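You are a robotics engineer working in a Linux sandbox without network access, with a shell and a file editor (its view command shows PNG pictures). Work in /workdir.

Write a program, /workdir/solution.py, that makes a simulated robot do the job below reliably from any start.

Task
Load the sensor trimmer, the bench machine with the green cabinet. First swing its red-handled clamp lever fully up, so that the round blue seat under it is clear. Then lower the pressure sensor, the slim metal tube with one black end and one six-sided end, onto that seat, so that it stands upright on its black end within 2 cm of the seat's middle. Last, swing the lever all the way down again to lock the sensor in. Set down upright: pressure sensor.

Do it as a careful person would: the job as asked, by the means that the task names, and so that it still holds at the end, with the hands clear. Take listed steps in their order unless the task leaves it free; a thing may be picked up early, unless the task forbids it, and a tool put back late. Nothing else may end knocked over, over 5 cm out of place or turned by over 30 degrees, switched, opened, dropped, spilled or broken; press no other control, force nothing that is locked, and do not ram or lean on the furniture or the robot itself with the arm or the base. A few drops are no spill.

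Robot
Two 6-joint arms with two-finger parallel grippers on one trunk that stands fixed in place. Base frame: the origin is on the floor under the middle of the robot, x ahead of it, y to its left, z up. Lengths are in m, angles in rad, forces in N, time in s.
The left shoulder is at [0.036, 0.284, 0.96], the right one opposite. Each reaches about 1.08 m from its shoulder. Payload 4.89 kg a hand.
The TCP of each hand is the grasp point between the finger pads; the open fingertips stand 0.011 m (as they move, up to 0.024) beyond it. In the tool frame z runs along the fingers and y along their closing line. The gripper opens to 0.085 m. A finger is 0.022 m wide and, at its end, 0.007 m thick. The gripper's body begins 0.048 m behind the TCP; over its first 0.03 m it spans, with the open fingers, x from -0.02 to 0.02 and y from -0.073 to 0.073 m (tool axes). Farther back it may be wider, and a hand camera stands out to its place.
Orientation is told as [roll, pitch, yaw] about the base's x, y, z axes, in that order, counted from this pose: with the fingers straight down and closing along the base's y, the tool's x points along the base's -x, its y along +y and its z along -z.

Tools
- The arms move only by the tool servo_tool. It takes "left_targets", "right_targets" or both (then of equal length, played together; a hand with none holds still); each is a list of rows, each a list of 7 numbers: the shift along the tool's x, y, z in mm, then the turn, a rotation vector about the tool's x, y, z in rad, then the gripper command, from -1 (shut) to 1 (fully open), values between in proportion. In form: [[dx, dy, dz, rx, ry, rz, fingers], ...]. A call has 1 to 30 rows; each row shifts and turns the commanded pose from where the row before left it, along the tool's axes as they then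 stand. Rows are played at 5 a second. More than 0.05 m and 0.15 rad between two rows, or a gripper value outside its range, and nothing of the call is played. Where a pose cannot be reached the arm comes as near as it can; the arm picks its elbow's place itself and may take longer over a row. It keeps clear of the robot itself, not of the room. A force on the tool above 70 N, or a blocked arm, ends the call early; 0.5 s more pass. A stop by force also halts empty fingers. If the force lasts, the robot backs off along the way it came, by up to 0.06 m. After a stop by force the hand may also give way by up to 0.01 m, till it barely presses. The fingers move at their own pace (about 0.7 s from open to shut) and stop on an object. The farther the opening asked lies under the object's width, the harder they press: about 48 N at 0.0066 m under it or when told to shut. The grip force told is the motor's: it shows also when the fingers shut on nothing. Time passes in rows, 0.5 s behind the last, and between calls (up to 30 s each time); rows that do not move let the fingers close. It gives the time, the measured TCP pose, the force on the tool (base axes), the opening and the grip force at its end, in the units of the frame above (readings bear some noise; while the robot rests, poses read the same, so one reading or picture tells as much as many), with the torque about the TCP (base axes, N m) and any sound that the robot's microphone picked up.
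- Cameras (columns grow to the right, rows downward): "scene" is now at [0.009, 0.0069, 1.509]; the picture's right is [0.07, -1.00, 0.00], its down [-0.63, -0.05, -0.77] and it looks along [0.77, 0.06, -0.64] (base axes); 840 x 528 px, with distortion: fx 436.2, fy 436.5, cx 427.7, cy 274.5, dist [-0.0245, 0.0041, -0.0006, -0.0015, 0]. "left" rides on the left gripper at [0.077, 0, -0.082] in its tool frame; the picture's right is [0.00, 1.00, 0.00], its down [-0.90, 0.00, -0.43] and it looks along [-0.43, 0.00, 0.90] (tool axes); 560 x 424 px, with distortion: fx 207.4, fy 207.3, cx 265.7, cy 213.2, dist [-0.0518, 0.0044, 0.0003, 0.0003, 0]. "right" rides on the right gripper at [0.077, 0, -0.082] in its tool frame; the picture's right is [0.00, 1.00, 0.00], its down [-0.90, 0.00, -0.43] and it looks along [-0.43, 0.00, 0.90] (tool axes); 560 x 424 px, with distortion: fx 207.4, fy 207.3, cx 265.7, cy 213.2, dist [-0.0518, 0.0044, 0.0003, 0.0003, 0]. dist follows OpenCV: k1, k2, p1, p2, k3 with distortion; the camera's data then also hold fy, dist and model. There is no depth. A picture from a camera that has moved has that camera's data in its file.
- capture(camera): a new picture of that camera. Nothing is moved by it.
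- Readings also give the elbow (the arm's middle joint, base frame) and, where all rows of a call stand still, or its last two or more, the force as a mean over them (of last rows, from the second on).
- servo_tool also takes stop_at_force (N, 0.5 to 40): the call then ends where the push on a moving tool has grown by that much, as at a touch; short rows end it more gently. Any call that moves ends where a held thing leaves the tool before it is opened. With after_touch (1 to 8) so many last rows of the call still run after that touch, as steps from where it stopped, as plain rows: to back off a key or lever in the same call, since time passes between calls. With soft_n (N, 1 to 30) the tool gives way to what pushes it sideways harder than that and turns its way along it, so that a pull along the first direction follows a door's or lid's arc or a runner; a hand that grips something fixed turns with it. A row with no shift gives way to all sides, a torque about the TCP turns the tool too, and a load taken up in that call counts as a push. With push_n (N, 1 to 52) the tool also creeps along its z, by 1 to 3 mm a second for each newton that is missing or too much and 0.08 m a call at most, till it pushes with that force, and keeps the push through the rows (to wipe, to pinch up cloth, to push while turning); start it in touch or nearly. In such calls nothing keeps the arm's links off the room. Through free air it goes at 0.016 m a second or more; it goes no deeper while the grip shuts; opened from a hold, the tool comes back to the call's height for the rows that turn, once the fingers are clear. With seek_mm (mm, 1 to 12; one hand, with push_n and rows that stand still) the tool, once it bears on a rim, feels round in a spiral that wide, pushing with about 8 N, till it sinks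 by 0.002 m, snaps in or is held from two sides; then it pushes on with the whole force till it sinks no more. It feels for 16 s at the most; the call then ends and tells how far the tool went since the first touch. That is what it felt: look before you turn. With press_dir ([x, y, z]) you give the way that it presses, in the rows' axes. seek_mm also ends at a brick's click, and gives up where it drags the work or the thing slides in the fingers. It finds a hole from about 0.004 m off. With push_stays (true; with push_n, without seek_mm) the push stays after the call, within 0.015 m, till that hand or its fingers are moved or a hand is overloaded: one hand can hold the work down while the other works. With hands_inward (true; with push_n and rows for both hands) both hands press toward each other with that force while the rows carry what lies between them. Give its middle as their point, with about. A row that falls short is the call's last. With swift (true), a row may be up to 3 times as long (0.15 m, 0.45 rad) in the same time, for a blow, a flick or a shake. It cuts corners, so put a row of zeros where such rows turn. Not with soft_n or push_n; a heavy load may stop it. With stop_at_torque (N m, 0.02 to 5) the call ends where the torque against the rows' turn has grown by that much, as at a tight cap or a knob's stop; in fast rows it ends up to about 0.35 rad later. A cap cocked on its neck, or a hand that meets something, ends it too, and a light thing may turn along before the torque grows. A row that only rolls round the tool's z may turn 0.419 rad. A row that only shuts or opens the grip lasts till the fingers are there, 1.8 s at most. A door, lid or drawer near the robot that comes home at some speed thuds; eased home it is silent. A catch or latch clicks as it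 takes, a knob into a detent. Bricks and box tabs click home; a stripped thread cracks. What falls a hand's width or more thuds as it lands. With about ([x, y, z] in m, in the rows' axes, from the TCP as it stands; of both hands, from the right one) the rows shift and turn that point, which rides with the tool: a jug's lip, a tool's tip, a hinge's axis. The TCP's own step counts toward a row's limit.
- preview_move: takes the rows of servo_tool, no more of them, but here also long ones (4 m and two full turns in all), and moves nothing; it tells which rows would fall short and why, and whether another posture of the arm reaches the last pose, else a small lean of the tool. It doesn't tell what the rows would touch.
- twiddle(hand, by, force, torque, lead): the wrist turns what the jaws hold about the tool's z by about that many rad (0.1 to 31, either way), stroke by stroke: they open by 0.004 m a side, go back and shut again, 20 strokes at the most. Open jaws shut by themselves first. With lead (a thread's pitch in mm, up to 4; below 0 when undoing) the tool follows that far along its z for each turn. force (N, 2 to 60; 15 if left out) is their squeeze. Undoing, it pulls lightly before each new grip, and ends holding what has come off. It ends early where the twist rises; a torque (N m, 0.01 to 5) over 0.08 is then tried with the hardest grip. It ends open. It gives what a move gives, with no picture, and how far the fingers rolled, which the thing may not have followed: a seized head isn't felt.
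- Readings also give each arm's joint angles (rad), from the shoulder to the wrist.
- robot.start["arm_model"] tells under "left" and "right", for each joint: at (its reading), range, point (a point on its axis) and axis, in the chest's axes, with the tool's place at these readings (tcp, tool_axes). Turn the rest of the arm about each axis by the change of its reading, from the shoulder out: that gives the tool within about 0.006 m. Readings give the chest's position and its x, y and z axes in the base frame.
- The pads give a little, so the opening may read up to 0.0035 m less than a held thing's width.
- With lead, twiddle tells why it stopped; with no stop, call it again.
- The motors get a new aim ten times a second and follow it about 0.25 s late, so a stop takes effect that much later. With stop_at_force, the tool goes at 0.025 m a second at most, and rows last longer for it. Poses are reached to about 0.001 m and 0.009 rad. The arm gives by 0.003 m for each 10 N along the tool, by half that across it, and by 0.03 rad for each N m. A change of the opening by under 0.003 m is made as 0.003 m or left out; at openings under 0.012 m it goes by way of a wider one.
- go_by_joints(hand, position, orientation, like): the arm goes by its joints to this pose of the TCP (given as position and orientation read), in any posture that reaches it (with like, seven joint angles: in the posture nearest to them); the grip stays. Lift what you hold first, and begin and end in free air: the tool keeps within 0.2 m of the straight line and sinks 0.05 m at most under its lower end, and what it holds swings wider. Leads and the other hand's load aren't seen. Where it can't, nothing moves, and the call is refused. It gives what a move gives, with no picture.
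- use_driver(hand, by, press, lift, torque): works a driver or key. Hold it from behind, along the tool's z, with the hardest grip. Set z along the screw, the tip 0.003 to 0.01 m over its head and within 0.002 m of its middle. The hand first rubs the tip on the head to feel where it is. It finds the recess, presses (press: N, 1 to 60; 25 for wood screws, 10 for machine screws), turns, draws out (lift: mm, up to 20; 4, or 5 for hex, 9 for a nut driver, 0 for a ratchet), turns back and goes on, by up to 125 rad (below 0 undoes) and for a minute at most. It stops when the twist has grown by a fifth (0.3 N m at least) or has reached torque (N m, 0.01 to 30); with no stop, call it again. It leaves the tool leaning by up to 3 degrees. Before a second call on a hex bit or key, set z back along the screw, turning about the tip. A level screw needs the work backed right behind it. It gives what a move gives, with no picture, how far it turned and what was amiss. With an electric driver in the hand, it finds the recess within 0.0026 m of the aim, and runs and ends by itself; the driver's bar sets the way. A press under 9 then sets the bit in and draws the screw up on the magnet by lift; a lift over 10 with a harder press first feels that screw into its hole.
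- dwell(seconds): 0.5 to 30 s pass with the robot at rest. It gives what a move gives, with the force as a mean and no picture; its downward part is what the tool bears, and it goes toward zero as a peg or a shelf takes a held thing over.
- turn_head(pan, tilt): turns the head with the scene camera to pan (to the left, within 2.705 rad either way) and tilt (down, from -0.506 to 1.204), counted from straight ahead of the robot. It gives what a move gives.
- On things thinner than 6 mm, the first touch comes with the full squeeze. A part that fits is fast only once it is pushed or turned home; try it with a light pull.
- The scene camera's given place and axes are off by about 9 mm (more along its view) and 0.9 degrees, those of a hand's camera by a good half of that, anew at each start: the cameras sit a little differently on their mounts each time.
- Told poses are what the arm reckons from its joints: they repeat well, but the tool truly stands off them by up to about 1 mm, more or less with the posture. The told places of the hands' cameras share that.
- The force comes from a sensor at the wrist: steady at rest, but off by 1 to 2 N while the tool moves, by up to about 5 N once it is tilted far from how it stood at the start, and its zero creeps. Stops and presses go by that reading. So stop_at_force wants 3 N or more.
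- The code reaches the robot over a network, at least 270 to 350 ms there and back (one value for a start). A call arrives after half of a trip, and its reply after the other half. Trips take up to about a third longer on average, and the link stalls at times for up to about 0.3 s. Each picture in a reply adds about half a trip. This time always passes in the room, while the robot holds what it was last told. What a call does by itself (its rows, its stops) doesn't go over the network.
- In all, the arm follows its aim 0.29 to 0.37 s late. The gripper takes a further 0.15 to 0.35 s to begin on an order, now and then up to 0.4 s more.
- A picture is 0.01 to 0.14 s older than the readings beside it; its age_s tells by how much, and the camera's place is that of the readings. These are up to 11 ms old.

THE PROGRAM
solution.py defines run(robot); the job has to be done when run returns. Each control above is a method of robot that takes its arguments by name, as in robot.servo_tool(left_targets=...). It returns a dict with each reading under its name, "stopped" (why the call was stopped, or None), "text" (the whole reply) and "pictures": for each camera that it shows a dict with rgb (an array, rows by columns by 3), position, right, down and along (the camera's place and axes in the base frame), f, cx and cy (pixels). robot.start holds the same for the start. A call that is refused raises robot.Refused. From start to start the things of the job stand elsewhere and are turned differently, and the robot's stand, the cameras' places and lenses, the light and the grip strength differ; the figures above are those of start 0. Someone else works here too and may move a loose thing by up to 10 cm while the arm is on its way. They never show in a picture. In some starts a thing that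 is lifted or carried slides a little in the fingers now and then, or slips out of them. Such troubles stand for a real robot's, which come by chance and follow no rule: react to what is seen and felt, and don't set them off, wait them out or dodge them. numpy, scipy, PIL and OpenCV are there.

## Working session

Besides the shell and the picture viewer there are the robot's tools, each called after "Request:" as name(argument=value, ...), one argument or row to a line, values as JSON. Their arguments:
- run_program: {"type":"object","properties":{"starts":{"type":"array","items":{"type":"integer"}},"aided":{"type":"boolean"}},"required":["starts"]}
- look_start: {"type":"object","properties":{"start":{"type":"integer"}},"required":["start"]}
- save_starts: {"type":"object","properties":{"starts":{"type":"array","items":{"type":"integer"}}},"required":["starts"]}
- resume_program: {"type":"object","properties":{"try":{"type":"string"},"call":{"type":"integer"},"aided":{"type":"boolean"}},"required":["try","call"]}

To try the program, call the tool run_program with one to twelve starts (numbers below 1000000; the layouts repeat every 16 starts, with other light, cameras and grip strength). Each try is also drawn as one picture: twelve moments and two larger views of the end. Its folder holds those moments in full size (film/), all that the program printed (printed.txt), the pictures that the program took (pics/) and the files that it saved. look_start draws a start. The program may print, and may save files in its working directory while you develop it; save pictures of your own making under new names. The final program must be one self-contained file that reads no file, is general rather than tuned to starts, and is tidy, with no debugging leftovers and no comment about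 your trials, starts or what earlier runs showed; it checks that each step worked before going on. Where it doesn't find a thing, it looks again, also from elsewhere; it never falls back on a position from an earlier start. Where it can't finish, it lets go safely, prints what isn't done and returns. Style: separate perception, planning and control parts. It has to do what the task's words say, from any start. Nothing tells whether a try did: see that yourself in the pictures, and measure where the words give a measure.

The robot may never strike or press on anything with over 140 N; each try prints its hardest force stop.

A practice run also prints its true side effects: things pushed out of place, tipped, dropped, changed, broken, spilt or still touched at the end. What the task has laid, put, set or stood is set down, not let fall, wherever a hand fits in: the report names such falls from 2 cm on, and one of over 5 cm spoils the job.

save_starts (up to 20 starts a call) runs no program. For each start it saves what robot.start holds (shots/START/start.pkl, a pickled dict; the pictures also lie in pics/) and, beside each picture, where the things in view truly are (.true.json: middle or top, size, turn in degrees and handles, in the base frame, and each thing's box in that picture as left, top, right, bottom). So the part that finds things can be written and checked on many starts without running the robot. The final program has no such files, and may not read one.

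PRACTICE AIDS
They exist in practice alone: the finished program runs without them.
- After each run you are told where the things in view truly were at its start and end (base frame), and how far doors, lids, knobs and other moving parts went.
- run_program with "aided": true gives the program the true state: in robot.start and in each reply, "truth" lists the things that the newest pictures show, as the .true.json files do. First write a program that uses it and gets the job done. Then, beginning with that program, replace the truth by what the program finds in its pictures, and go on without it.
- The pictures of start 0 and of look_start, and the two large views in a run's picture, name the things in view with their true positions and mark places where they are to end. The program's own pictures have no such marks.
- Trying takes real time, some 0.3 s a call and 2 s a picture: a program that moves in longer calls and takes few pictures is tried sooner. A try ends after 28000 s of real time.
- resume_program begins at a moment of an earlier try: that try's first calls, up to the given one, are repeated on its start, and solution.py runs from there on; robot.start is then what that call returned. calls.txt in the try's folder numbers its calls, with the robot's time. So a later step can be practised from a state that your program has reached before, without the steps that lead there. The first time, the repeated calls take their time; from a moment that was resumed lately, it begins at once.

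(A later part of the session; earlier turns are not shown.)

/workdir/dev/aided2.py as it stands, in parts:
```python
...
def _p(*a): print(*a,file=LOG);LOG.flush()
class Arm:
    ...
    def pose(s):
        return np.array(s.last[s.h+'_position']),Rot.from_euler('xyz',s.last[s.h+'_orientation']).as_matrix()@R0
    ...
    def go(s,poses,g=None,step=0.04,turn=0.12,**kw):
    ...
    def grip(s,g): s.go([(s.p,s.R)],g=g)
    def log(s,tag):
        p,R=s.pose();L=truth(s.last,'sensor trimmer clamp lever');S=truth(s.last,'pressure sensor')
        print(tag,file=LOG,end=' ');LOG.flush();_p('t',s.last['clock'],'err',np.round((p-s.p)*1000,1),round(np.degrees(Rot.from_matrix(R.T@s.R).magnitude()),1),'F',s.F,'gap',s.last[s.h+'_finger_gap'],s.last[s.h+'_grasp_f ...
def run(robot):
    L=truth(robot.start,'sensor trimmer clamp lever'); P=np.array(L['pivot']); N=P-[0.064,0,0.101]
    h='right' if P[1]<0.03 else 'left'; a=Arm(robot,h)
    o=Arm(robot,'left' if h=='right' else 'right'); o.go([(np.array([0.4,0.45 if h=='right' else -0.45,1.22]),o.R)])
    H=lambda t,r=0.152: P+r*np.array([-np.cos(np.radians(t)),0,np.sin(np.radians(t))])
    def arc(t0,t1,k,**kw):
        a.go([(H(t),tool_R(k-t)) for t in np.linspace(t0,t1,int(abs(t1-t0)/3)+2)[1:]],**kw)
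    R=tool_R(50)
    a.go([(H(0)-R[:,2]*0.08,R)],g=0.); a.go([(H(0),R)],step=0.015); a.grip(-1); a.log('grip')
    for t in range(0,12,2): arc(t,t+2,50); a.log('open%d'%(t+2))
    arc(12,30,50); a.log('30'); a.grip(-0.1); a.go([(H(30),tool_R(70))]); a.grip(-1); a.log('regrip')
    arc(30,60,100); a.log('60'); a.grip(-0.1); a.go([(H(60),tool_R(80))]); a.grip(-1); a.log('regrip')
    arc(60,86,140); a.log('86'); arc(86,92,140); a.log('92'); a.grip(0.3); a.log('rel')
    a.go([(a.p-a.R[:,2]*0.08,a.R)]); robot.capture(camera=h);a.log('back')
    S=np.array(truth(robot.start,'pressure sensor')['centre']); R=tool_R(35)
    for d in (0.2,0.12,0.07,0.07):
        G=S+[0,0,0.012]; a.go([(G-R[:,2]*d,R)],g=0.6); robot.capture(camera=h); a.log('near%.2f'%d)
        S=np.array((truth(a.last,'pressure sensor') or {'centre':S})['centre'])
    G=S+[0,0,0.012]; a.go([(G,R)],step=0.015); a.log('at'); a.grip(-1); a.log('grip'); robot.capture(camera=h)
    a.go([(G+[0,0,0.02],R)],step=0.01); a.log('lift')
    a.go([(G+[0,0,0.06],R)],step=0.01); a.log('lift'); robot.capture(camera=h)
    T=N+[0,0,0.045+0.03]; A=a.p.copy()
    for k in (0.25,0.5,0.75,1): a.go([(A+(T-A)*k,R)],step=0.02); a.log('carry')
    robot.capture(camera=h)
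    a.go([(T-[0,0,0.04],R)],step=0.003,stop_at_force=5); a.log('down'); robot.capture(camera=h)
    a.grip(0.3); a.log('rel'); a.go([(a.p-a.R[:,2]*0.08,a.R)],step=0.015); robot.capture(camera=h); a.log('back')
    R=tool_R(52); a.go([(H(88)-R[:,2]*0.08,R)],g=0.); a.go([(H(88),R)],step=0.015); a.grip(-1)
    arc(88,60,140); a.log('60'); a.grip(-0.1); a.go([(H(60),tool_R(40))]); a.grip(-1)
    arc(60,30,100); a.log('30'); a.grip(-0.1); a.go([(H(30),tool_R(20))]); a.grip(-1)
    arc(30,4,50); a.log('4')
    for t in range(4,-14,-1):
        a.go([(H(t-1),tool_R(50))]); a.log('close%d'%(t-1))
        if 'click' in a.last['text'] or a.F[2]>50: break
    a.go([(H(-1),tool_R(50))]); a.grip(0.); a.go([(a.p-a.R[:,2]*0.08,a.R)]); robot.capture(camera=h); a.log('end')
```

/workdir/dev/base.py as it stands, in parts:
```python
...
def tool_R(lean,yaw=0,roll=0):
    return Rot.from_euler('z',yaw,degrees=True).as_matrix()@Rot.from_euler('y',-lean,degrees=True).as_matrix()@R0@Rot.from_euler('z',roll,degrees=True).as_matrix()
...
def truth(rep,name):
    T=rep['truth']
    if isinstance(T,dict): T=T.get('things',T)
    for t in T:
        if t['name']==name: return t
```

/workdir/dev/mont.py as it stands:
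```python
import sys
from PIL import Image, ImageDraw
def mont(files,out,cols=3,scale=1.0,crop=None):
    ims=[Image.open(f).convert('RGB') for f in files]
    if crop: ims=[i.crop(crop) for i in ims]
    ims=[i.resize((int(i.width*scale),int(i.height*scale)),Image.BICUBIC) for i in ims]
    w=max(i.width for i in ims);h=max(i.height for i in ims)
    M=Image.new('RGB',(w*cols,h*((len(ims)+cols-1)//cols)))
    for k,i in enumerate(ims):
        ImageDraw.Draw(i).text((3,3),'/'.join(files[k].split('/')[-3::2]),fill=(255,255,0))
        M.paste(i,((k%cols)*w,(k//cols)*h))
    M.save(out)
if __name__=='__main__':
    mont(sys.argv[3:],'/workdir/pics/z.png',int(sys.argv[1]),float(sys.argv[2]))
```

Request:
run_program(
  starts=[1,2,3,4,5,6,7,8],
  aided=true,
)

```text
start 1: the program ran to its end; ended at 127 s after 74 calls; force stops 0; side effects: none; picture: runs/006_start1/film.png
truly, at the start (base frame, m): sensor trimmer clamp lever middle [0.866, 0.016, 0.947], turned to -0.0 degrees (shut 0.0, open 88.0); pressure sensor middle [0.645, -0.185, 0.853], turned 103.0 degrees; sensor trimmer nest top [0.89, 0.016, 0.85], turned 0.0 degrees
truly, at the end (base frame, m): sensor trimmer clamp lever middle [0.866, 0.016, 0.948], turned to 0.2 degrees (shut 0.0, open 88.0); pressure sensor middle [0.889, 0.017, 0.883], turned 108.0 degrees; sensor trimmer nest top [0.89, 0.016, 0.85], turned 0.0 degrees; sensor trimmer start button middle [0.78, -0.225, 0.849], slid to -0.0 (shut 0.0, open 0.005); sensor trimmer trim switch middle [0.9, -0.21, 0.856], turned to 0.0 degrees (shut 0.0, open 90.0); capacitor meter start button middle [0.78, 0.295, 0.849], slid to -0.0 (shut 0.0, open 0.005); capacitor meter discharge button middle [0.78, 0.36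, 0.849], slid to -0.0 (shut 0.0, open 0.005); sensor trimmer power switch middle [1.066, -0.215, 0.941], turned to -0.0 degrees (shut 0.0, open 90.0); capacitor meter power switch middle [1.066, 0.305, 0.955], turned to -0.0 degrees (shut 0.0, open 90.0); motor capacitor middle [0.64, 0.482, 0.86], turned -90.0 degrees; motor capacitor middle [0.64, 0.552, 0.86], turned -90.0 degrees
truly, parts that move: sensor trimmer clamp lever turns from 0 (shut) to 88 (open) degrees: -0 at the start, -0 to 88 on the way, 0.2 at the end; sensor trimmer start button slides from 0 (shut) to 5 (open) mm: -0 at the start, -0 to -0 on the way, -0 at the end; sensor trimmer trim switch turns from 0 (shut) to 90 (open) degrees: 0 at the start, 0 to 0 on the way, 0 at the end; capacitor meter start button slides from 0 (shut) to 5 (open) mm: -0 at the start, -0 to -0 on the way, -0 at the end; capacitor meter discharge button slides from 0 (shut) to 5 (open) mm: -0 at the start, -0 to -0 on the way, -0 at the end; sensor trimmer power switch turns from 0 (shut) to 90 (open) degrees: -0 at the start, -0 to -0 on the way, -0 at the end; capacitor meter power switch turns from 0 (shut) to 90 (open) degrees: -0 at the start, -0 to -0 on the way, -0 at the end; electrical bench sensors drawer slides from 0 (shut) to 363 (open) mm: 0 at the start, 0 to 0 on the way, 0 at the end

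start 2: the program ran to its end; ended at 122 s after 72 calls; force stops 0; side effects: none; picture: runs/006_start2/film.png
truly, at the start (base frame, m): sensor trimmer clamp lever middle [0.816, 0.016, 0.947], turned to -0.0 degrees (shut 0.0, open 88.0); pressure sensor middle [0.593, 0.049, 0.853], turned -20.0 degrees; sensor trimmer nest top [0.84, 0.016, 0.85], turned 0.0 degrees
truly, at the end (base frame, m): sensor trimmer clamp lever middle [0.816, 0.016, 0.948], turned to 0.2 degrees (shut 0.0, open 88.0); pressure sensor middle [0.84, 0.016, 0.883], turned -20.0 degrees; sensor trimmer nest top [0.84, 0.016, 0.85], turned 0.0 degrees; sensor trimmer start button middle [0.73, -0.225, 0.849], slid to -0.0 (shut 0.0, open 0.005); sensor trimmer trim switch middle [0.85, -0.21, 0.856], turned to 0.0 degrees (shut 0.0, open 90.0); capacitor meter start button middle [0.73, 0.295, 0.849], slid to -0.0 (shut 0.0, open 0.005); capacitor meter discharge button middle [0.73, 0.36, 0.849], slid to -0.0 (shut 0.0, open 0.005); motor capacitor middle [0.549, 0.43, 0.86], turned -90.0 degrees; motor capacitor middle [0.549, 0.5, 0.86], turned -90.0 degrees; sensor trimmer power switch middle [1.016, -0.215, 0.941], turned to -0.0 degrees (shut 0.0, open 90.0); capacitor meter power switch middle [1.016, 0.305, 0.955], turned to -0.0 degrees (shut 0.0, open 90.0)
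truly, parts that move: sensor trimmer clamp lever turns from 0 (shut) to 88 (open) degrees: -0 at the start, -0 to 88 on the way, 0.2 at the end; sensor trimmer start button slides from 0 (shut) to 5 (open) mm: -0 at the start, -0 to -0 on the way, -0 at the end; sensor trimmer trim switch turns from 0 (shut) to 90 (open) degrees: 0 at the start, 0 to 0 on the way, 0 at the end; capacitor meter start button slides from 0 (shut) to 5 (open) mm: -0 at the start, -0 to -0 on the way, -0 at the end; capacitor meter discharge button slides from 0 (shut) to 5 (open) mm: -0 at the start, -0 to -0 on the way, -0 at the end; capacitor meter power switch turns from 0 (shut) to 90 (open) degrees: -0 at the start, -0 to -0 on the way, -0 at the end; sensor trimmer power switch turns from 0 (shut) to 90 (open) degrees: -0 at the start, -0 to -0 on the way, -0 at the end

start 3: the program ran to its end; ended at 117 s after 71 calls; force stops 0; side effects: none; picture: runs/006_start3/film.png
truly, at the start (base frame, m): sensor trimmer clamp lever middle [0.866, 0.066, 0.947], turned to -0.0 degrees (shut 0.0, open 88.0); pressure sensor middle [0.611, -0.162, 0.853], turned 108.0 degrees; sensor trimmer nest top [0.89, 0.066, 0.85], turned 0.0 degrees
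truly, at the end (base frame, m): sensor trimmer clamp lever middle [0.866, 0.066, 0.948], turned to 0.2 degrees (shut 0.0, open 88.0); pressure sensor middle [0.89, 0.067, 0.883], turned 110.0 degrees; sensor trimmer nest top [0.89, 0.066, 0.85], turned 0.0 degrees; sensor trimmer start button middle [0.78, -0.175, 0.849], slid to -0.0 (shut 0.0, open 0.005); sensor trimmer trim switch middle [0.9, -0.16, 0.856], turned to 0.0 degrees (shut 0.0, open 90.0); capacitor meter start button middle [0.78, 0.345, 0.849], slid to -0.0 (shut 0.0, open 0.005); motor capacitor middle [0.64, 0.384, 0.86], turned -90.0 degrees; capacitor meter discharge button middle [0.78, 0.41, 0.849], slid to -0.0 (shut 0.0, open 0.005); sensor trimmer power switch middle [1.066, -0.165, 0.941], turned to -0.0 degrees (shut 0.0, open 90.0); motor capacitor middle [0.64, 0.454, 0.86], turned -90.0 degrees; capacitor meter power switch middle [1.066, 0.355, 0.955], turned to -0.0 degrees (shut 0.0, open 90.0)
truly, parts that move: sensor trimmer clamp lever turns from 0 (shut) to 88 (open) degrees: -0 at the start, -0 to 88 on the way, 0.2 at the end; sensor trimmer start button slides from 0 (shut) to 5 (open) mm: -0 at the start, -0 to -0 on the way, -0 at the end; sensor trimmer trim switch turns from 0 (shut) to 90 (open) degrees: 0 at the start, 0 to 0 on the way, 0 at the end; capacitor meter start button slides from 0 (shut) to 5 (open) mm: -0 at the start, -0 to -0 on the way, -0 at the end; capacitor meter discharge button slides from 0 (shut) to 5 (open) mm: -0 at the start, -0 to -0 on the way, -0 at the end; sensor trimmer power switch turns from 0 (shut) to 90 (open) degrees: -0 at the start, -0 to -0 on the way, -0 at the end; capacitor meter power switch turns from 0 (shut) to 90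 (open) degrees: -0 at the start, -0 to -0 on the way, -0 at the end; electrical bench sensors drawer slides from 0 (shut) to 363 (open) mm: 0 at the start, 0 to 0 on the way, 0 at the end

start 4: the program ran to its end; ended at 121 s after 74 calls; force stops 0; side effects: none; picture: runs/006_start4/film.png
truly, at the start (base frame, m): sensor trimmer clamp lever middle [0.816, 0.016, 0.947], turned to -0.0 degrees (shut 0.0, open 88.0); pressure sensor middle [0.58, 0.076, 0.853], turned -78.0 degrees; sensor trimmer nest top [0.84, 0.016, 0.85], turned 0.0 degrees
truly, at the end (base frame, m): sensor trimmer clamp lever middle [0.816, 0.016, 0.947], turned to 0.0 degrees (shut 0.0, open 88.0); pressure sensor middle [0.838, 0.018, 0.883], turned -70.0 degrees; sensor trimmer nest top [0.84, 0.016, 0.85], turned 0.0 degrees; sensor trimmer start button middle [0.73, -0.225, 0.849], slid to -0.0 (shut 0.0, open 0.005); sensor trimmer trim switch middle [0.85, -0.21, 0.856], turned to 0.0 degrees (shut 0.0, open 90.0); capacitor meter start button middle [0.73, 0.295, 0.849], slid to -0.0 (shut 0.0, open 0.005); capacitor meter discharge button middle [0.73, 0.36, 0.849], slid to -0.0 (shut 0.0, open 0.005); sensor trimmer power switch middle [1.016, -0.215, 0.941], turned to -0.0 degrees (shut 0.0, open 90.0); motor capacitor middle [0.59, 0.387, 0.86], turned -90.0 degrees; motor capacitor middle [0.59, 0.457, 0.86], turned -90.0 degrees; capacitor meter power switch middle [1.016, 0.305, 0.955], turned to -0.0 degrees (shut 0.0, open 90.0)
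truly, parts that move: sensor trimmer clamp lever turns from 0 (shut) to 88 (open) degrees: -0 at the start, -0 to 88 on the way, 0 at the end; sensor trimmer start button slides from 0 (shut) to 5 (open) mm: -0 at the start, -0 to -0 on the way, -0 at the end; sensor trimmer trim switch turns from 0 (shut) to 90 (open) degrees: 0 at the start, 0 to 0 on the way, 0 at the end; capacitor meter start button slides from 0 (shut) to 5 (open) mm: -0 at the start, -0 to -0 on the way, -0 at the end; capacitor meter discharge button slides from 0 (shut) to 5 (open) mm: -0 at the start, -0 to -0 on the way, -0 at the end; sensor trimmer power switch turns from 0 (shut) to 90 (open) degrees: -0 at the start, -0 to -0 on the way, -0 at the end; capacitor meter power switch turns from 0 (shut) to 90 (open) degrees: -0 at the start, -0 to -0 on the way, -0 at the end

start 5: the program ran to its end; ended at 121 s after 74 calls; force stops 0; side effects: none; picture: runs/006_start5/film.png
truly, at the start (base frame, m): sensor trimmer clamp lever middle [0.816, 0.016, 0.947], turned to -0.0 degrees (shut 0.0, open 88.0); pressure sensor middle [0.568, -0.341, 0.853], turned 172.0 degrees; sensor trimmer nest top [0.84, 0.016, 0.85], turned 0.0 degrees
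truly, at the end (base frame, m): sensor trimmer clamp lever middle [0.816, 0.016, 0.948], turned to 0.2 degrees (shut 0.0, open 88.0); pressure sensor middle [0.841, 0.016, 0.883], turned 172.0 degrees; sensor trimmer nest top [0.84, 0.016, 0.85], turned 0.0 degrees; sensor trimmer start button middle [0.73, -0.225, 0.849], slid to -0.0 (shut 0.0, open 0.005); sensor trimmer trim switch middle [0.85, -0.21, 0.856], turned to 0.0 degrees (shut 0.0, open 90.0); capacitor meter start button middle [0.73, 0.295, 0.849], slid to -0.0 (shut 0.0, open 0.005); motor capacitor middle [0.59, 0.315, 0.86], turned -90.0 degrees; capacitor meter discharge button middle [0.73, 0.36, 0.849], slid to -0.0 (shut 0.0, open 0.005); sensor trimmer power switch middle [1.016, -0.215, 0.941], turned to -0.0 degrees (shut 0.0, open 90.0); motor capacitor middle [0.59, 0.385, 0.86], turned -90.0 degrees; capacitor meter power switch middle [1.016, 0.305, 0.955], turned to -0.0 degrees (shut 0.0, open 90.0)
truly, parts that move: sensor trimmer clamp lever turns from 0 (shut) to 88 (open) degrees: -0 at the start, -0 to 88 on the way, 0.2 at the end; sensor trimmer start button slides from 0 (shut) to 5 (open) mm: -0 at the start, -0 to -0 on the way, -0 at the end; sensor trimmer trim switch turns from 0 (shut) to 90 (open) degrees: 0 at the start, 0 to 0 on the way, 0 at the end; capacitor meter start button slides from 0 (shut) to 5 (open) mm: -0 at the start, -0 to -0 on the way, -0 at the end; capacitor meter discharge button slides from 0 (shut) to 5 (open) mm: -0 at the start, -0 to -0 on the way, -0 at the end; sensor trimmer power switch turns from 0 (shut) to 90 (open) degrees: -0 at the start, -0 to -0 on the way, -0 at the end; capacitor meter power switch turns from 0 (shut) to 90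 (open) degrees: -0 at the start, -0 to -0 on the way, -0 at the end; electrical bench sensors drawer slides from 0 (shut) to 363 (open) mm: 0 at the start, 0 to 0 on the way, 0 at the end

start 6: the program ran to its end; ended at 129 s after 74 calls; force stops 0; side effects: none; picture: runs/006_start6/film.png
truly, at the start (base frame, m): sensor trimmer clamp lever middle [0.866, -0.034, 0.947], turned to -0.0 degrees (shut 0.0, open 88.0); pressure sensor middle [0.614, -0.282, 0.853], turned 4.0 degrees; sensor trimmer nest top [0.89, -0.034, 0.85], turned 0.0 degrees
truly, at the end (base frame, m): sensor trimmer clamp lever middle [0.866, -0.034, 0.947], turned to 0.0 degrees (shut 0.0, open 88.0); pressure sensor middle [0.793, -0.12, 0.875], turned 20.0 degrees; sensor trimmer nest top [0.89, -0.034, 0.85], turned 0.0 degrees; sensor trimmer start button middle [0.78, -0.275, 0.849], slid to -0.0 (shut 0.0, open 0.005); sensor trimmer trim switch middle [0.9, -0.26, 0.856], turned to 0.0 degrees (shut 0.0, open 90.0); capacitor meter start button middle [0.78, 0.245, 0.849], slid to -0.0 (shut 0.0, open 0.005); motor capacitor middle [0.64, 0.264, 0.86], turned -90.0 degrees; capacitor meter discharge button middle [0.78, 0.31, 0.849], slid to -0.0 (shut 0.0, open 0.005); sensor trimmer power switch middle [1.066, -0.265, 0.941], turned to -0.0 degrees (shut 0.0, open 90.0); motor capacitor middle [0.64, 0.334, 0.86], turned -90.0 degrees; capacitor meter power switch middle [1.066, 0.255, 0.955], turned to -0.0 degrees (shut 0.0, open 90.0)
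truly, parts that move: sensor trimmer clamp lever turns from 0 (shut) to 88 (open) degrees: -0 at the start, -0 to 88 on the way, 0 at the end; sensor trimmer start button slides from 0 (shut) to 5 (open) mm: -0 at the start, -0 to -0 on the way, -0 at the end; sensor trimmer trim switch turns from 0 (shut) to 90 (open) degrees: 0 at the start, 0 to 0 on the way, 0 at the end; capacitor meter start button slides from 0 (shut) to 5 (open) mm: -0 at the start, -0 to -0 on the way, -0 at the end; capacitor meter discharge button slides from 0 (shut) to 5 (open) mm: -0 at the start, -0 to -0 on the way, -0 at the end; sensor trimmer power switch turns from 0 (shut) to 90 (open) degrees: -0 at the start, -0 to -0 on the way, -0 at the end; capacitor meter power switch turns from 0 (shut) to 90 (open) degrees: -0 at the start, -0 to -0 on the way, -0 at the end; electrical bench sensors drawer slides from 0 (shut) to 363 (open) mm: 0 at the start, 0 to 0 on the way, 0 at the end

start 7: the program ran to its end; ended at 127 s after 72 calls; force stops 0; side effects: none; picture: runs/006_start7/film.png
truly, at the start (base frame, m): sensor trimmer clamp lever middle [0.866, 0.016, 0.947], turned to -0.0 degrees (shut 0.0, open 88.0); pressure sensor middle [0.615, -0.202, 0.853], turned 55.0 degrees; sensor trimmer nest top [0.89, 0.016, 0.85], turned 0.0 degrees; motor capacitor middle [0.598, 0.43, 0.86], turned -90.0 degrees; capacitor meter start button middle [0.78, 0.295, 0.849], slid to -0.0 (shut 0.0, open 0.005)
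truly, at the end (base frame, m): sensor trimmer clamp lever middle [0.866, 0.016, 0.948], turned to 0.2 degrees (shut 0.0, open 88.0); pressure sensor middle [0.891, 0.016, 0.883], turned 55.0 degrees; sensor trimmer nest top [0.89, 0.016, 0.85], turned 0.0 degrees; sensor trimmer start button middle [0.78, -0.225, 0.849], slid to -0.0 (shut 0.0, open 0.005); sensor trimmer trim switch middle [0.9, -0.21, 0.856], turned to 0.0 degrees (shut 0.0, open 90.0); capacitor meter start button middle [0.78, 0.295, 0.849], slid to -0.0 (shut 0.0, open 0.005); capacitor meter discharge button middle [0.78, 0.36, 0.849], slid to -0.0 (shut 0.0, open 0.005); sensor trimmer power switch middle [1.066, -0.215, 0.941], turned to -0.0 degrees (shut 0.0, open 90.0); motor capacitor middle [0.598, 0.43, 0.86], turned -90.0 degrees; motor capacitor middle [0.598, 0.5, 0.86], turned -90.0 degrees; capacitor meter power switch middle [1.066, 0.305, 0.955], turned to -0.0 degrees (shut 0.0, open 90.0)
truly, parts that move: sensor trimmer clamp lever turns from 0 (shut) to 88 (open) degrees: -0 at the start, -0 to 88 on the way, 0.2 at the end; capacitor meter start button slides from 0 (shut) to 5 (open) mm: -0 at the start, -0 to -0 on the way, -0 at the end; sensor trimmer start button slides from 0 (shut) to 5 (open) mm: -0 at the start, -0 to -0 on the way, -0 at the end; sensor trimmer trim switch turns from 0 (shut) to 90 (open) degrees: 0 at the start, 0 to 0 on the way, 0 at the end; capacitor meter discharge button slides from 0 (shut) to 5 (open) mm: -0 at the start, -0 to -0 on the way, -0 at the end; capacitor meter power switch turns from 0 (shut) to 90 (open) degrees: -0 at the start, -0 to -0 on the way, -0 at the end; sensor trimmer power switch turns from 0 (shut) to 90 (open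) degrees: -0 at the start, -0 to -0 on the way, -0 at the end; electrical bench sensors drawer slides from 0 (shut) to 363 (open) mm: 0 at the start, 0 to 0 on the way, 0 at the end

start 8: the program ran to its end; ended at 122 s after 72 calls; force stops 0; side effects: none; picture: runs/006_start8/film.png
truly, at the start (base frame, m): sensor trimmer clamp lever middle [0.866, 0.016, 0.947], turned to -0.0 degrees (shut 0.0, open 88.0); pressure sensor middle [0.683, -0.16, 0.853], turned 39.0 degrees; sensor trimmer nest top [0.89, 0.016, 0.85], turned 0.0 degrees
truly, at the end (base frame, m): sensor trimmer clamp lever middle [0.866, 0.016, 0.948], turned to 0.2 degrees (shut 0.0, open 88.0); pressure sensor middle [0.89, 0.016, 0.883], turned 39.0 degrees; sensor trimmer nest top [0.89, 0.016, 0.85], turned 0.0 degrees; sensor trimmer start button middle [0.78, -0.225, 0.849], slid to -0.0 (shut 0.0, open 0.005); sensor trimmer trim switch middle [0.9, -0.21, 0.856], turned to 0.0 degrees (shut 0.0, open 90.0); capacitor meter start button middle [0.78, 0.295, 0.849], slid to -0.0 (shut 0.0, open 0.005); motor capacitor middle [0.64, 0.312, 0.86], turned -90.0 degrees; capacitor meter discharge button middle [0.78, 0.36, 0.849], slid to -0.0 (shut 0.0, open 0.005); sensor trimmer power switch middle [1.066, -0.215, 0.941], turned to -0.0 degrees (shut 0.0, open 90.0); motor capacitor middle [0.64, 0.382, 0.86], turned -90.0 degrees; capacitor meter power switch middle [1.066, 0.305, 0.955], turned to -0.0 degrees (shut 0.0, open 90.0)
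truly, parts that move: sensor trimmer clamp lever turns from 0 (shut) to 88 (open) degrees: -0 at the start, -0 to 88 on the way, 0.2 at the end; sensor trimmer start button slides from 0 (shut) to 5 (open) mm: -0 at the start, -0 to -0 on the way, -0 at the end; sensor trimmer trim switch turns from 0 (shut) to 90 (open) degrees: 0 at the start, 0 to 0 on the way, 0 at the end; capacitor meter start button slides from 0 (shut) to 5 (open) mm: -0 at the start, -0 to -0 on the way, -0 at the end; capacitor meter discharge button slides from 0 (shut) to 5 (open) mm: -0 at the start, -0 to -0 on the way, -0 at the end; sensor trimmer power switch turns from 0 (shut) to 90 (open) degrees: -0 at the start, -0 to -0 on the way, -0 at the end; capacitor meter power switch turns from 0 (shut) to 90 (open) degrees: -0 at the start, -0 to -0 on the way, -0 at the end; electrical bench sensors drawer slides from 0 (shut) to 363 (open) mm: 0 at the start, 0 to 0 on the way, 0 at the end
```

```bash
cd /workdir; f(){ sed -e 's/array//g; s/  */ /g; s/stopped in row.*| lever/STOP | lever/; s/err \[[^]]*\] [0-9.]* //; s/| lever [0-9.-]* //' $1; }; for s in 1 2 3 4 5 6 7 8; do echo "== $s: maxopen $(grep '^open' runs/006_start$s/log.txt | sed 's/.*F \[\([^]]*\)\].*/\1/' | awk '{print $3}' | tr '\n' ' ') click: $(grep click runs/006_start$s/log.txt | sed 's/ t .*F/ F/; s/gap.*| lever/lever/; s/| S.*//') up: $(grep -E '^(92|rel)' runs/006_start$s/log.txt | head -2| sed 's/ t .*F/ F/; s/gap.*| lever/lever/; s/| S.*//' | tr '\n' ' ')"; done; for s in 1 4 6; do echo == $s; f runs/006_start$s/log.txt | grep -E '^(near|at|grip|lift|carry|down|rel|back)' | tail -n +4; done
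```

```text
== 1: maxopen -12.2 -21.5 -28.6 -5.9 -4.7 -5.8  click: close-7 F [-1.5 -3.8 27.2] lever 0.4  up: 92 F [-23.6  -5.4  -5. ] lever 88.0  rel F [ 0.8  1.3 -1.6] lever 88.0  
== 2: maxopen -9.4 -17.3 -4. -2. -2.3 -3.1  click: close-5 F [-0.7 -0.9 23.7] lever 0.5  up: 92 F [-18.8  -5.1   0.8] lever 88.0  rel F [1.9 0.  1.7] lever 88.0  
== 3: maxopen -8.9 -17. -9.7 -8.5 -7.6 -7.2  click: close-4 F [ 0.7  0.2 16. ] lever 0.4  up: 92 F [-19.2   2.1  -3.1] lever 88.0  rel F [ 0.  -0.3 -2. ] lever 88.0  
== 4: maxopen -9.6 -15. -24.6 -30.7 -3.4 -4.8  click: close-7 F [-4.1 -1.7 31.6] lever 0.6  up: 92 F [-23.   -8.6  -2.2] lever 88.0  rel F [-1.9  0.7  0.2] lever 88.0  
== 5: maxopen -7.6 -13.9 -20.9 -27.9 -36.5 -0.3  click: close-7 F [-4.6 -2.2 31.2] lever 0.6  up: 92 F [-19.1  -3.9  -0.9] lever 88.0  rel F [-1.4 -0.7  1.5] lever 88.0  
== 6: maxopen -7.4 -12.9 -22.3 -28.4 -5.4 -6.2  click: close-7 F [-6.3 -3.1 27.7] lever 0.6  up: 92 F [-16.4  -1.7  -2.1] lever 88.0  rel F [-1.2 -1.2  0.4] lever 88.0  
== 7: maxopen -9. -17.9 -5.6 -4.4 -3.8 -4.4  click: close-5 F [ 1.5 -0.2 20.6] lever 0.4  up: 92 F [-18.4  -4.3  -1.2] lever 88.0  rel F [1.1 0.4 0.6] lever 88.0  
== 8: maxopen -8.3 -16.8 -5.1 -4.4 -2.3 -2.2  click: close-5 F [-3.8 -0.1 21.2] lever 0.6  up: 92 F [-25.6  -4.   -0.7] lever 88.0  rel F [-1.5  1.1  3. ] lever 88.0  
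== 1
near0.20 t 49.0 F [ 1.3 1.2 -1.5] gap 0.0687 0.1 | S ([0.645, -0.185, 0.853], ([ 116., 0., -176.]), 0)
near0.12 t 51.2 F [ 1.1 1.1 -0.9] gap 0.0687 0.0 | S ([0.645, -0.185, 0.853], ([ 69., 1., -111.]), 0)
near0.07 t 53.1 F [ 0.8 0.8 -0.2] gap 0.0687 0.0 | S ([0.645, -0.185, 0.853], ([ 41., 0., -70.]), 0)
near0.07 t 54.9 F [1.2 0.9 0. ] gap 0.0687 0.0 | S ([0.645, -0.185, 0.853], ([ 41., 0., -70.]), 0)
at t 57.5 F [ 1.3 0.7 -0.8] gap 0.0687 0.1 | S ([0.645, -0.185, 0.853], ([ 1., 0., -13.]), 0)
grip t 59.5 F [ 1.3 0.4 -0.4] gap 0.0244 50.5 | S ([0.644, -0.185, 0.853], ([ 0., 0., -13.]), 1)
lift t 61.7 F [ 1.1 0.4 -3. ] gap 0.0244 51.1 | S ([0.644, -0.185, 0.873], ([ 0., 0., -12.]), 1)
lift t 63.8 F [ 1.5 0.3 -1.8] gap 0.0244 50.8 | S ([0.644, -0.185, 0.913], ([ -0., 0., -12.]), 1)
carry t 66.2 F [ 0.7 0.7 -2.2] gap 0.0244 50.6 | S ([0.706, -0.135, 0.913], ([ 0., -1., -12.]), 1)
carry t 68.0 F [ 1.7 0.3 -1.8] gap 0.0244 51.2 | S ([0.767, -0.084, 0.913], ([ 1., 0., -12.]), 1)
carry t 69.8 F [ 0.4 0.5 -2.1] gap 0.0244 50.9 | S ([0.828, -0.034, 0.912], ([ 0., -0., -13.]), 1)
carry t 71.7 F [ 1.3 1.2 -2.4] gap 0.0244 51.0 | S ([0.888, 0.016, 0.912], ([ -0., -0., -13.]), 1)
down t 75.8 F [1.1 1.4 0.7] gap 0.0244 50.9 STOP | S ([0.889, 0.016, 0.883], ([ 0., -0., -13.]), 1)
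rel t 77.9 F [ 0.9 1. -0.7] gap 0.0552 0.1 | S ([0.889, 0.017, 0.883], ([ 0., 1., -12.]), 0)
back t 80.2 F [ 1.5 1. -2. ] gap 0.0552 0.1 | S ([0.889, 0.017, 0.883], ([ 46., 1., -78.]), 0)
== 4
near0.20 t 46.9 F [-0.6 0.3 0. ] gap 0.0687 0.1 | S ([0.58, 0.076, 0.853], ([ 115., -1., -176.]), 0)
near0.12 t 49.0 F [-1. 0.9 -0.2] gap 0.0687 0.1 | S ([0.58, 0.076, 0.853], ([ 69., -1., -110.]), 0)
near0.07 t 50.9 F [-1.2 1.2 0.5] gap 0.0687 0.0 | S ([0.58, 0.076, 0.853], ([ 40., -1., -69.]), 0)
near0.07 t 52.5 F [-0.8 1.2 0.4] gap 0.0687 0.0 | S ([0.58, 0.076, 0.853], ([ 40., -1., -69.]), 0)
at t 54.9 F [-1.3 1.6 0.4] gap 0.0687 0.0 | S ([0.58, 0.076, 0.853], ([ 0., -1., -13.]), 0)
grip t 56.8 F [-0.7 1.1 0.9] gap 0.0239 51.9 | S ([0.578, 0.077, 0.853], ([ -2., -0., -13.]), 0)
lift t 58.8 F [-1.2 1.8 -0.5] gap 0.0239 51.5 | S ([0.578, 0.077, 0.873], ([ -2., -0., -13.]), 1)
lift t 60.7 F [-0.5 0.9 -0.5] gap 0.0239 51.7 | S ([0.578, 0.077, 0.913], ([ -2., 0., -13.]), 0)
carry t 63.0 F [-1.4 0.9 -0.9] gap 0.0239 51.3 | S ([0.643, 0.062, 0.913], ([ -2., -1., -13.]), 0)
carry t 64.7 F [-1.5 1.3 -1. ] gap 0.0239 51.3 | S ([0.708, 0.048, 0.913], ([ -2., 0., -12.]), 0)
carry t 66.4 F [-1.7 1.3 -0.2] gap 0.0239 51.8 | S ([0.773, 0.033, 0.913], ([ -1., 0., -13.]), 0)
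carry t 68.1 F [-0.8 1. 0.1] gap 0.0239 51.5 | S ([0.838, 0.018, 0.914], ([ -1., 0., -13.]), 0)
down t 72.2 F [-1.3 0.8 0.8] gap 0.0239 51.4 STOP | S ([0.838, 0.018, 0.883], ([ -2., 0., -13.]), 0)
rel t 74.2 F [-1.5 0.6 0. ] gap 0.0556 0.1 | S ([0.838, 0.018, 0.883], ([ -2., 0., -13.]), 0)
back t 76.4 F [-0.4 0.7 -0.3] gap 0.0556 0.0 | S ([0.838, 0.018, 0.883], ([ 44., -0., -77.]), 0)
== 6
near0.20 t 49.8 F [-0.6 -1.2 -0.2] gap 0.0688 0.0 | S ([0.614, -0.282, 0.853], ([ 115., 1., -176.]), 0)
near0.12 t 51.9 F [-0.4 -1. 0.7] gap 0.0688 0.1 | S ([0.614, -0.282, 0.853], ([ 69., -0., -111.]), 0)
near0.07 t 53.9 F [-1. -1.2 0.6] gap 0.0688 0.2 | S ([0.614, -0.282, 0.853], ([ 40., 0., -69.]), 0)
near0.07 t 55.7 F [-1. -1.1 0.6] gap 0.0688 0.0 | S ([0.614, -0.282, 0.853], ([ 40., 0., -69.]), 0)
at t 58.3 F [-1. -0.9 0.3] gap 0.0688 0.1 | S ([0.614, -0.282, 0.853], ([ 0., 0., -12.]), 0)
grip t 60.5 F [-0.9 -1. 0.8] gap 0.0256 43.9 | S ([0.614, -0.283, 0.853], ([ 1., -1., -12.]), 0)
lift t 62.6 F [-0.8 -0.7 -0.6] gap 0.0256 43.7 | S ([0.613, -0.282, 0.858], ([ -0., 0., -27.]), 1)
lift t 64.6 F [-1.2 -1. -0.6] gap 0.0256 43.6 | S ([0.613, -0.282, 0.898], ([ -1., 0., -27.]), 1)
carry t 67.3 F [-0.8 -1.2 -0.5] gap 0.0256 44.0 | S ([0.682, -0.221, 0.898], ([ -0., -1., -27.]), 1)
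carry t 69.3 F [-1.1 -1.1 -0.6] gap 0.0256 43.5 | S ([0.751, -0.158, 0.898], ([ 0., 0., -28.]), 1)
carry t 71.3 F [-0.8 -1.2 0. ] gap 0.0 35.0 STOP | S ([0.793, -0.12, 0.875], ([-27., -23., -51.]), 0)
carry t 73.3 F [-0.9 -0.7 0.4] gap 0.0 35.2 | S ([0.793, -0.12, 0.875], ([-97., -86., -49.]), 0)
down t 77.7 F [-0.6 -1. 0.7] gap 0.0 35.4 | S ([0.793, -0.12, 0.875], ([-96., -86., -11.]), 0)
rel t 80.2 F [-0.6 -0.9 0.7] gap 0.0562 0.1 | S ([0.793, -0.12, 0.875], ([-96., -86., -11.]), 0)
back t 82.5 F [-0.6 -0.8 -0.1] gap 0.0562 0.0 | S ([0.793, -0.12, 0.875], ([-51., -86., -76.]), 0)
```

```bash
cd /workdir; python3 - <<'EOF'
import sys,glob; sys.path.insert(0,'dev')
from mont import mont
fs=[]
for s in (4,6):
    f=sorted(glob.glob(f'runs/006_start{s}/pics/*right.png'))[1:]
    fs+=[f[4],f[5],f[6],f[7],f[9]]
mont(fs,'pics/z.png',5,1.3,(150,40,390,400))
EOF
```

```text
(no output)
```

View /workdir/pics/z.png

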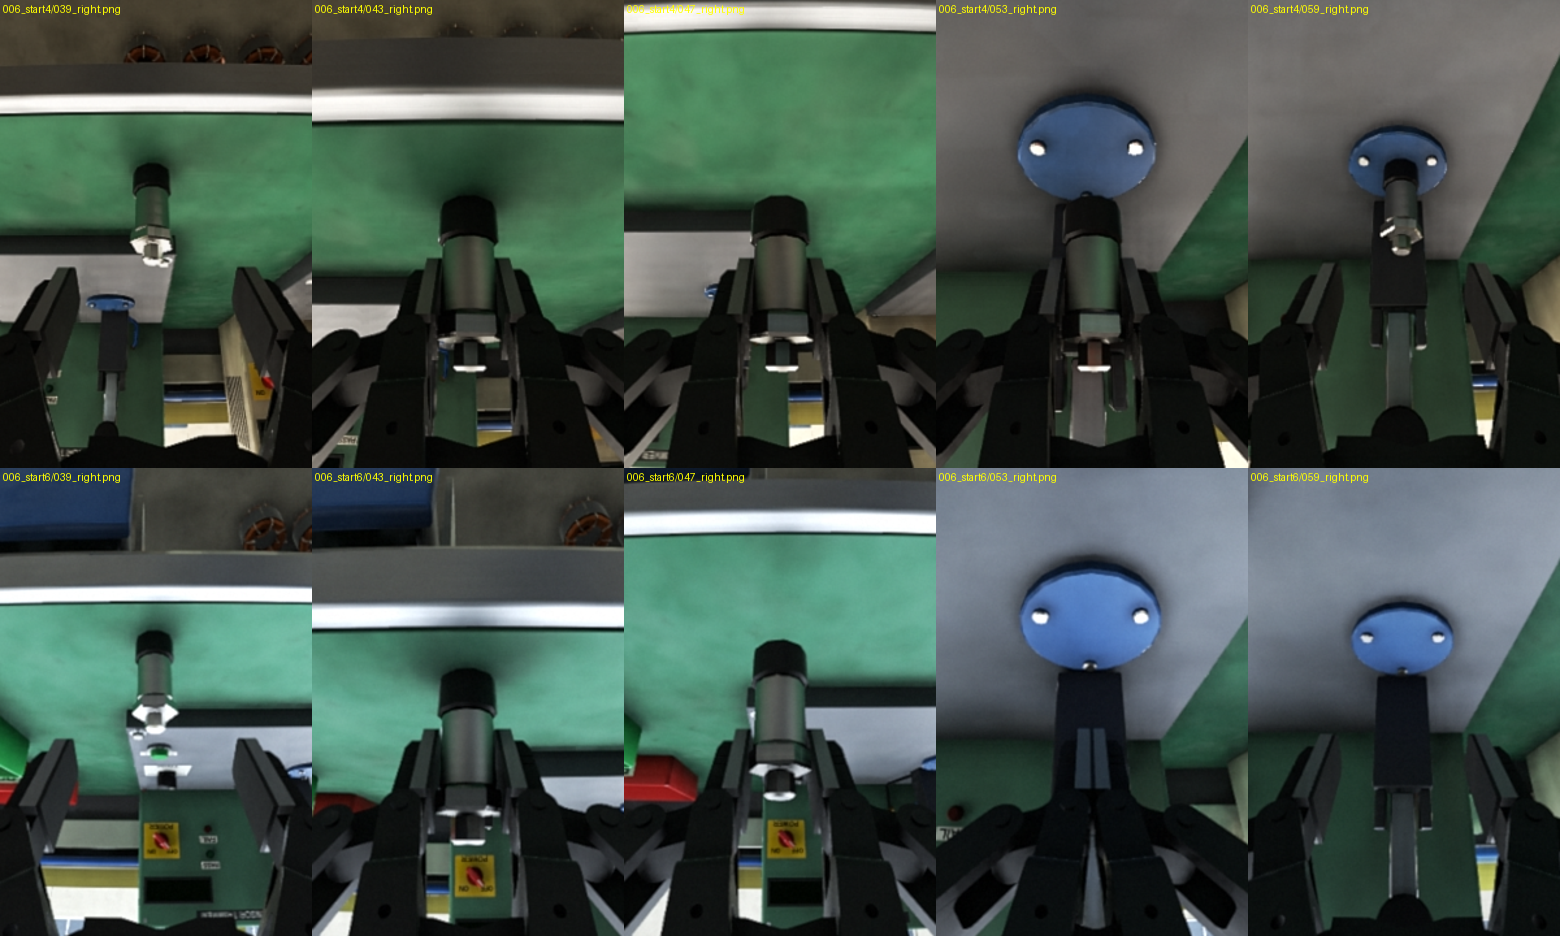

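```bash
cd /workdir/dev; ls -l --time-style=full-iso ../runs/006_start{1,4,8}/film.png | awk '{print $7,$9}'; python3 - <<'EOF'
s=open('aided2.py').read()
s=s[:s.index('def run(robot)')]
s+='''
def run(robot):
    L=truth(robot.start,'sensor trimmer clamp lever'); P=np.array(L['pivot']); N=P-[0.064,0,0.101]
    S=np.array(truth(robot.start,'pressure sensor')['centre'])
    rng=np.random.default_rng(int(robot.start['pictures']['scene']['rgb'].sum())%100000)
    h='right' if P[1]+0.3*S[1]<0.0 else 'left'; a=Arm(robot,h)
    o=Arm(robot,'left' if h=='right' else 'right'); o.go([(np.array([0.4,0.45 if h=='right' else -0.45,1.22]),o.R)])
    D=[]; st={'S':S,'full':None}
    def upd(r):
        t=truth(r,'pressure sensor')
        if t: st['S']=np.array(t['centre']); st['full']=t
    def shot(tag,cam=None):
        r=robot.capture(camera=cam or h); upd(r); p=r['pictures'][cam or h]
        D.append(dict(tag=tag,pic=p,sensor=st['full'],seen=truth(r,'pressure sensor') is not None,tool=a.pose(),gap=a.last[h+'_finger_gap'],N=N,hand=h)); a.log(tag)
        pickle.dump(D,open('data.pkl','wb'))
    def view(tag,cam,lean,yaw,g=None):
        R=tool_R(lean,yaw); a.go([(np.array(cam)-R@[0.077,0,-0.082],R)],g=g); shot(tag)
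    view('cal',N+[-0.26,0,0.28],8,0)
    view('cal',N+[-0.21,0.13,0.22],20,-35)
    view('cal',N+[-0.21,-0.13,0.22],20,35)
    view('cal',N+[-0.30,0,0.15],42,0)
    def pick(tag):
        R=tool_R(35,rng.uniform(-20,20))
        a.go([(np.r_[a.p[:2]-[0.03,0],max(a.p[2],1.03)],a.R)])
        S=st['S']; view(tag+'far',S+[-0.16,0,0.22]+rng.uniform(-0.03,0.03,3),10,0,g=1)
        for d in (0.11,0.06):
            G=st['S']+[0,0,0.012]; a.go([(G-R[:,2]*d,R)],g=0.5); shot(tag+'near')
        if st['full']['tilt']>20: return False
        G=st['S']+[0,0,0.012]; a.go([(G,R)],step=0.015); shot(tag+'at'); a.grip(-1); shot('held')
        a.go([(G+[0,0,0.012],R)],step=0.004); shot('held')
        a.go([(np.r_[G[:2],0.845+0.045+0.02],R)],step=0.01); upd(a.last); a.log('lift')
        return a.last[h+'_finger_gap']>0.01
    if pick('up_'):
        T=N+[rng.uniform(-0.14,-0.1),rng.uniform(-0.18,-0.06),0]; A=a.p.copy(); T[2]=A[2]
        for k in (0.33,0.67,1):
            a.go([(A+(T-A)*k,a.R)],step=0.015); upd(a.last); a.log('carry')
            if a.last['stopped']: break
        shot('held')
        if a.last[h+'_finger_gap']>0.01: a.go([(a.p-[0,0,0.04],a.R)],step=0.003,stop_at_force=4); a.log('down')
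        a.grip(0.5); a.go([(a.p-a.R[:,2]*0.08,a.R)],step=0.015); shot('plate_near')
    if pick('plate_'):
        T=N+([rng.uniform(-0.13,-0.09),rng.uniform(-0.17,-0.09),0] if rng.random()<0.5 else [rng.uniform(-0.24,-0.22),rng.uniform(-0.25,0.1),0]); T[2]=a.p[2]
        a.go([(T,a.R)],step=0.015); upd(a.last); a.log('carry')
        yaw=rng.uniform(-140,140)
        if a.last[h+'_finger_gap']>0.01:
            a.go([(T+[0,0,0.01],tool_R(0,0)),(T+[0,0,0.01],tool_R(0,yaw/2)),(T+[0,0,0.01],tool_R(0,yaw)),(T+[0,0,0.01],tool_R(-12,yaw))]); shot('held')
            a.go([(a.p-[0,0,0.09],a.R)],step=0.004,stop_at_force=4); a.log('down')
        a.grip(0.6); a.go([(a.p+[0,0,0.12],a.R)],step=0.02); a.log('yaw %.0f'%yaw)
        a.go([(a.p,tool_R(0,yaw/2)),(a.p-[0.08,0,0],tool_R(0,0))])
    view('ly_survey',N+[-0.34,-0.1,0.33],10,0,g=1)
    S=st['S']
    view('ly_far',S+[-0.16,0,0.22]+rng.uniform(-0.03,0.03,3),10,0)
    view('ly_near',S+[-0.05,0,0.2]+rng.uniform(-0.01,0.01,3),-8,rng.uniform(-60,60))
    a.go([(a.p+[-0.05,0,0.1],tool_R(0)),(np.array([0.4,-0.45 if h=='right' else 0.45,1.22]),tool_R(0))]); shot('ly_scene','scene')
    _p(st['full'])
'''
open('collect.py','w').write(s)
EOF
cat base.py collect.py > ../solution.py
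```

```text
00:00:00.000000000 ../runs/006_start1/film.png
00:00:00.000000000 ../runs/006_start4/film.png
00:00:00.000000000 ../runs/006_start8/film.png
```

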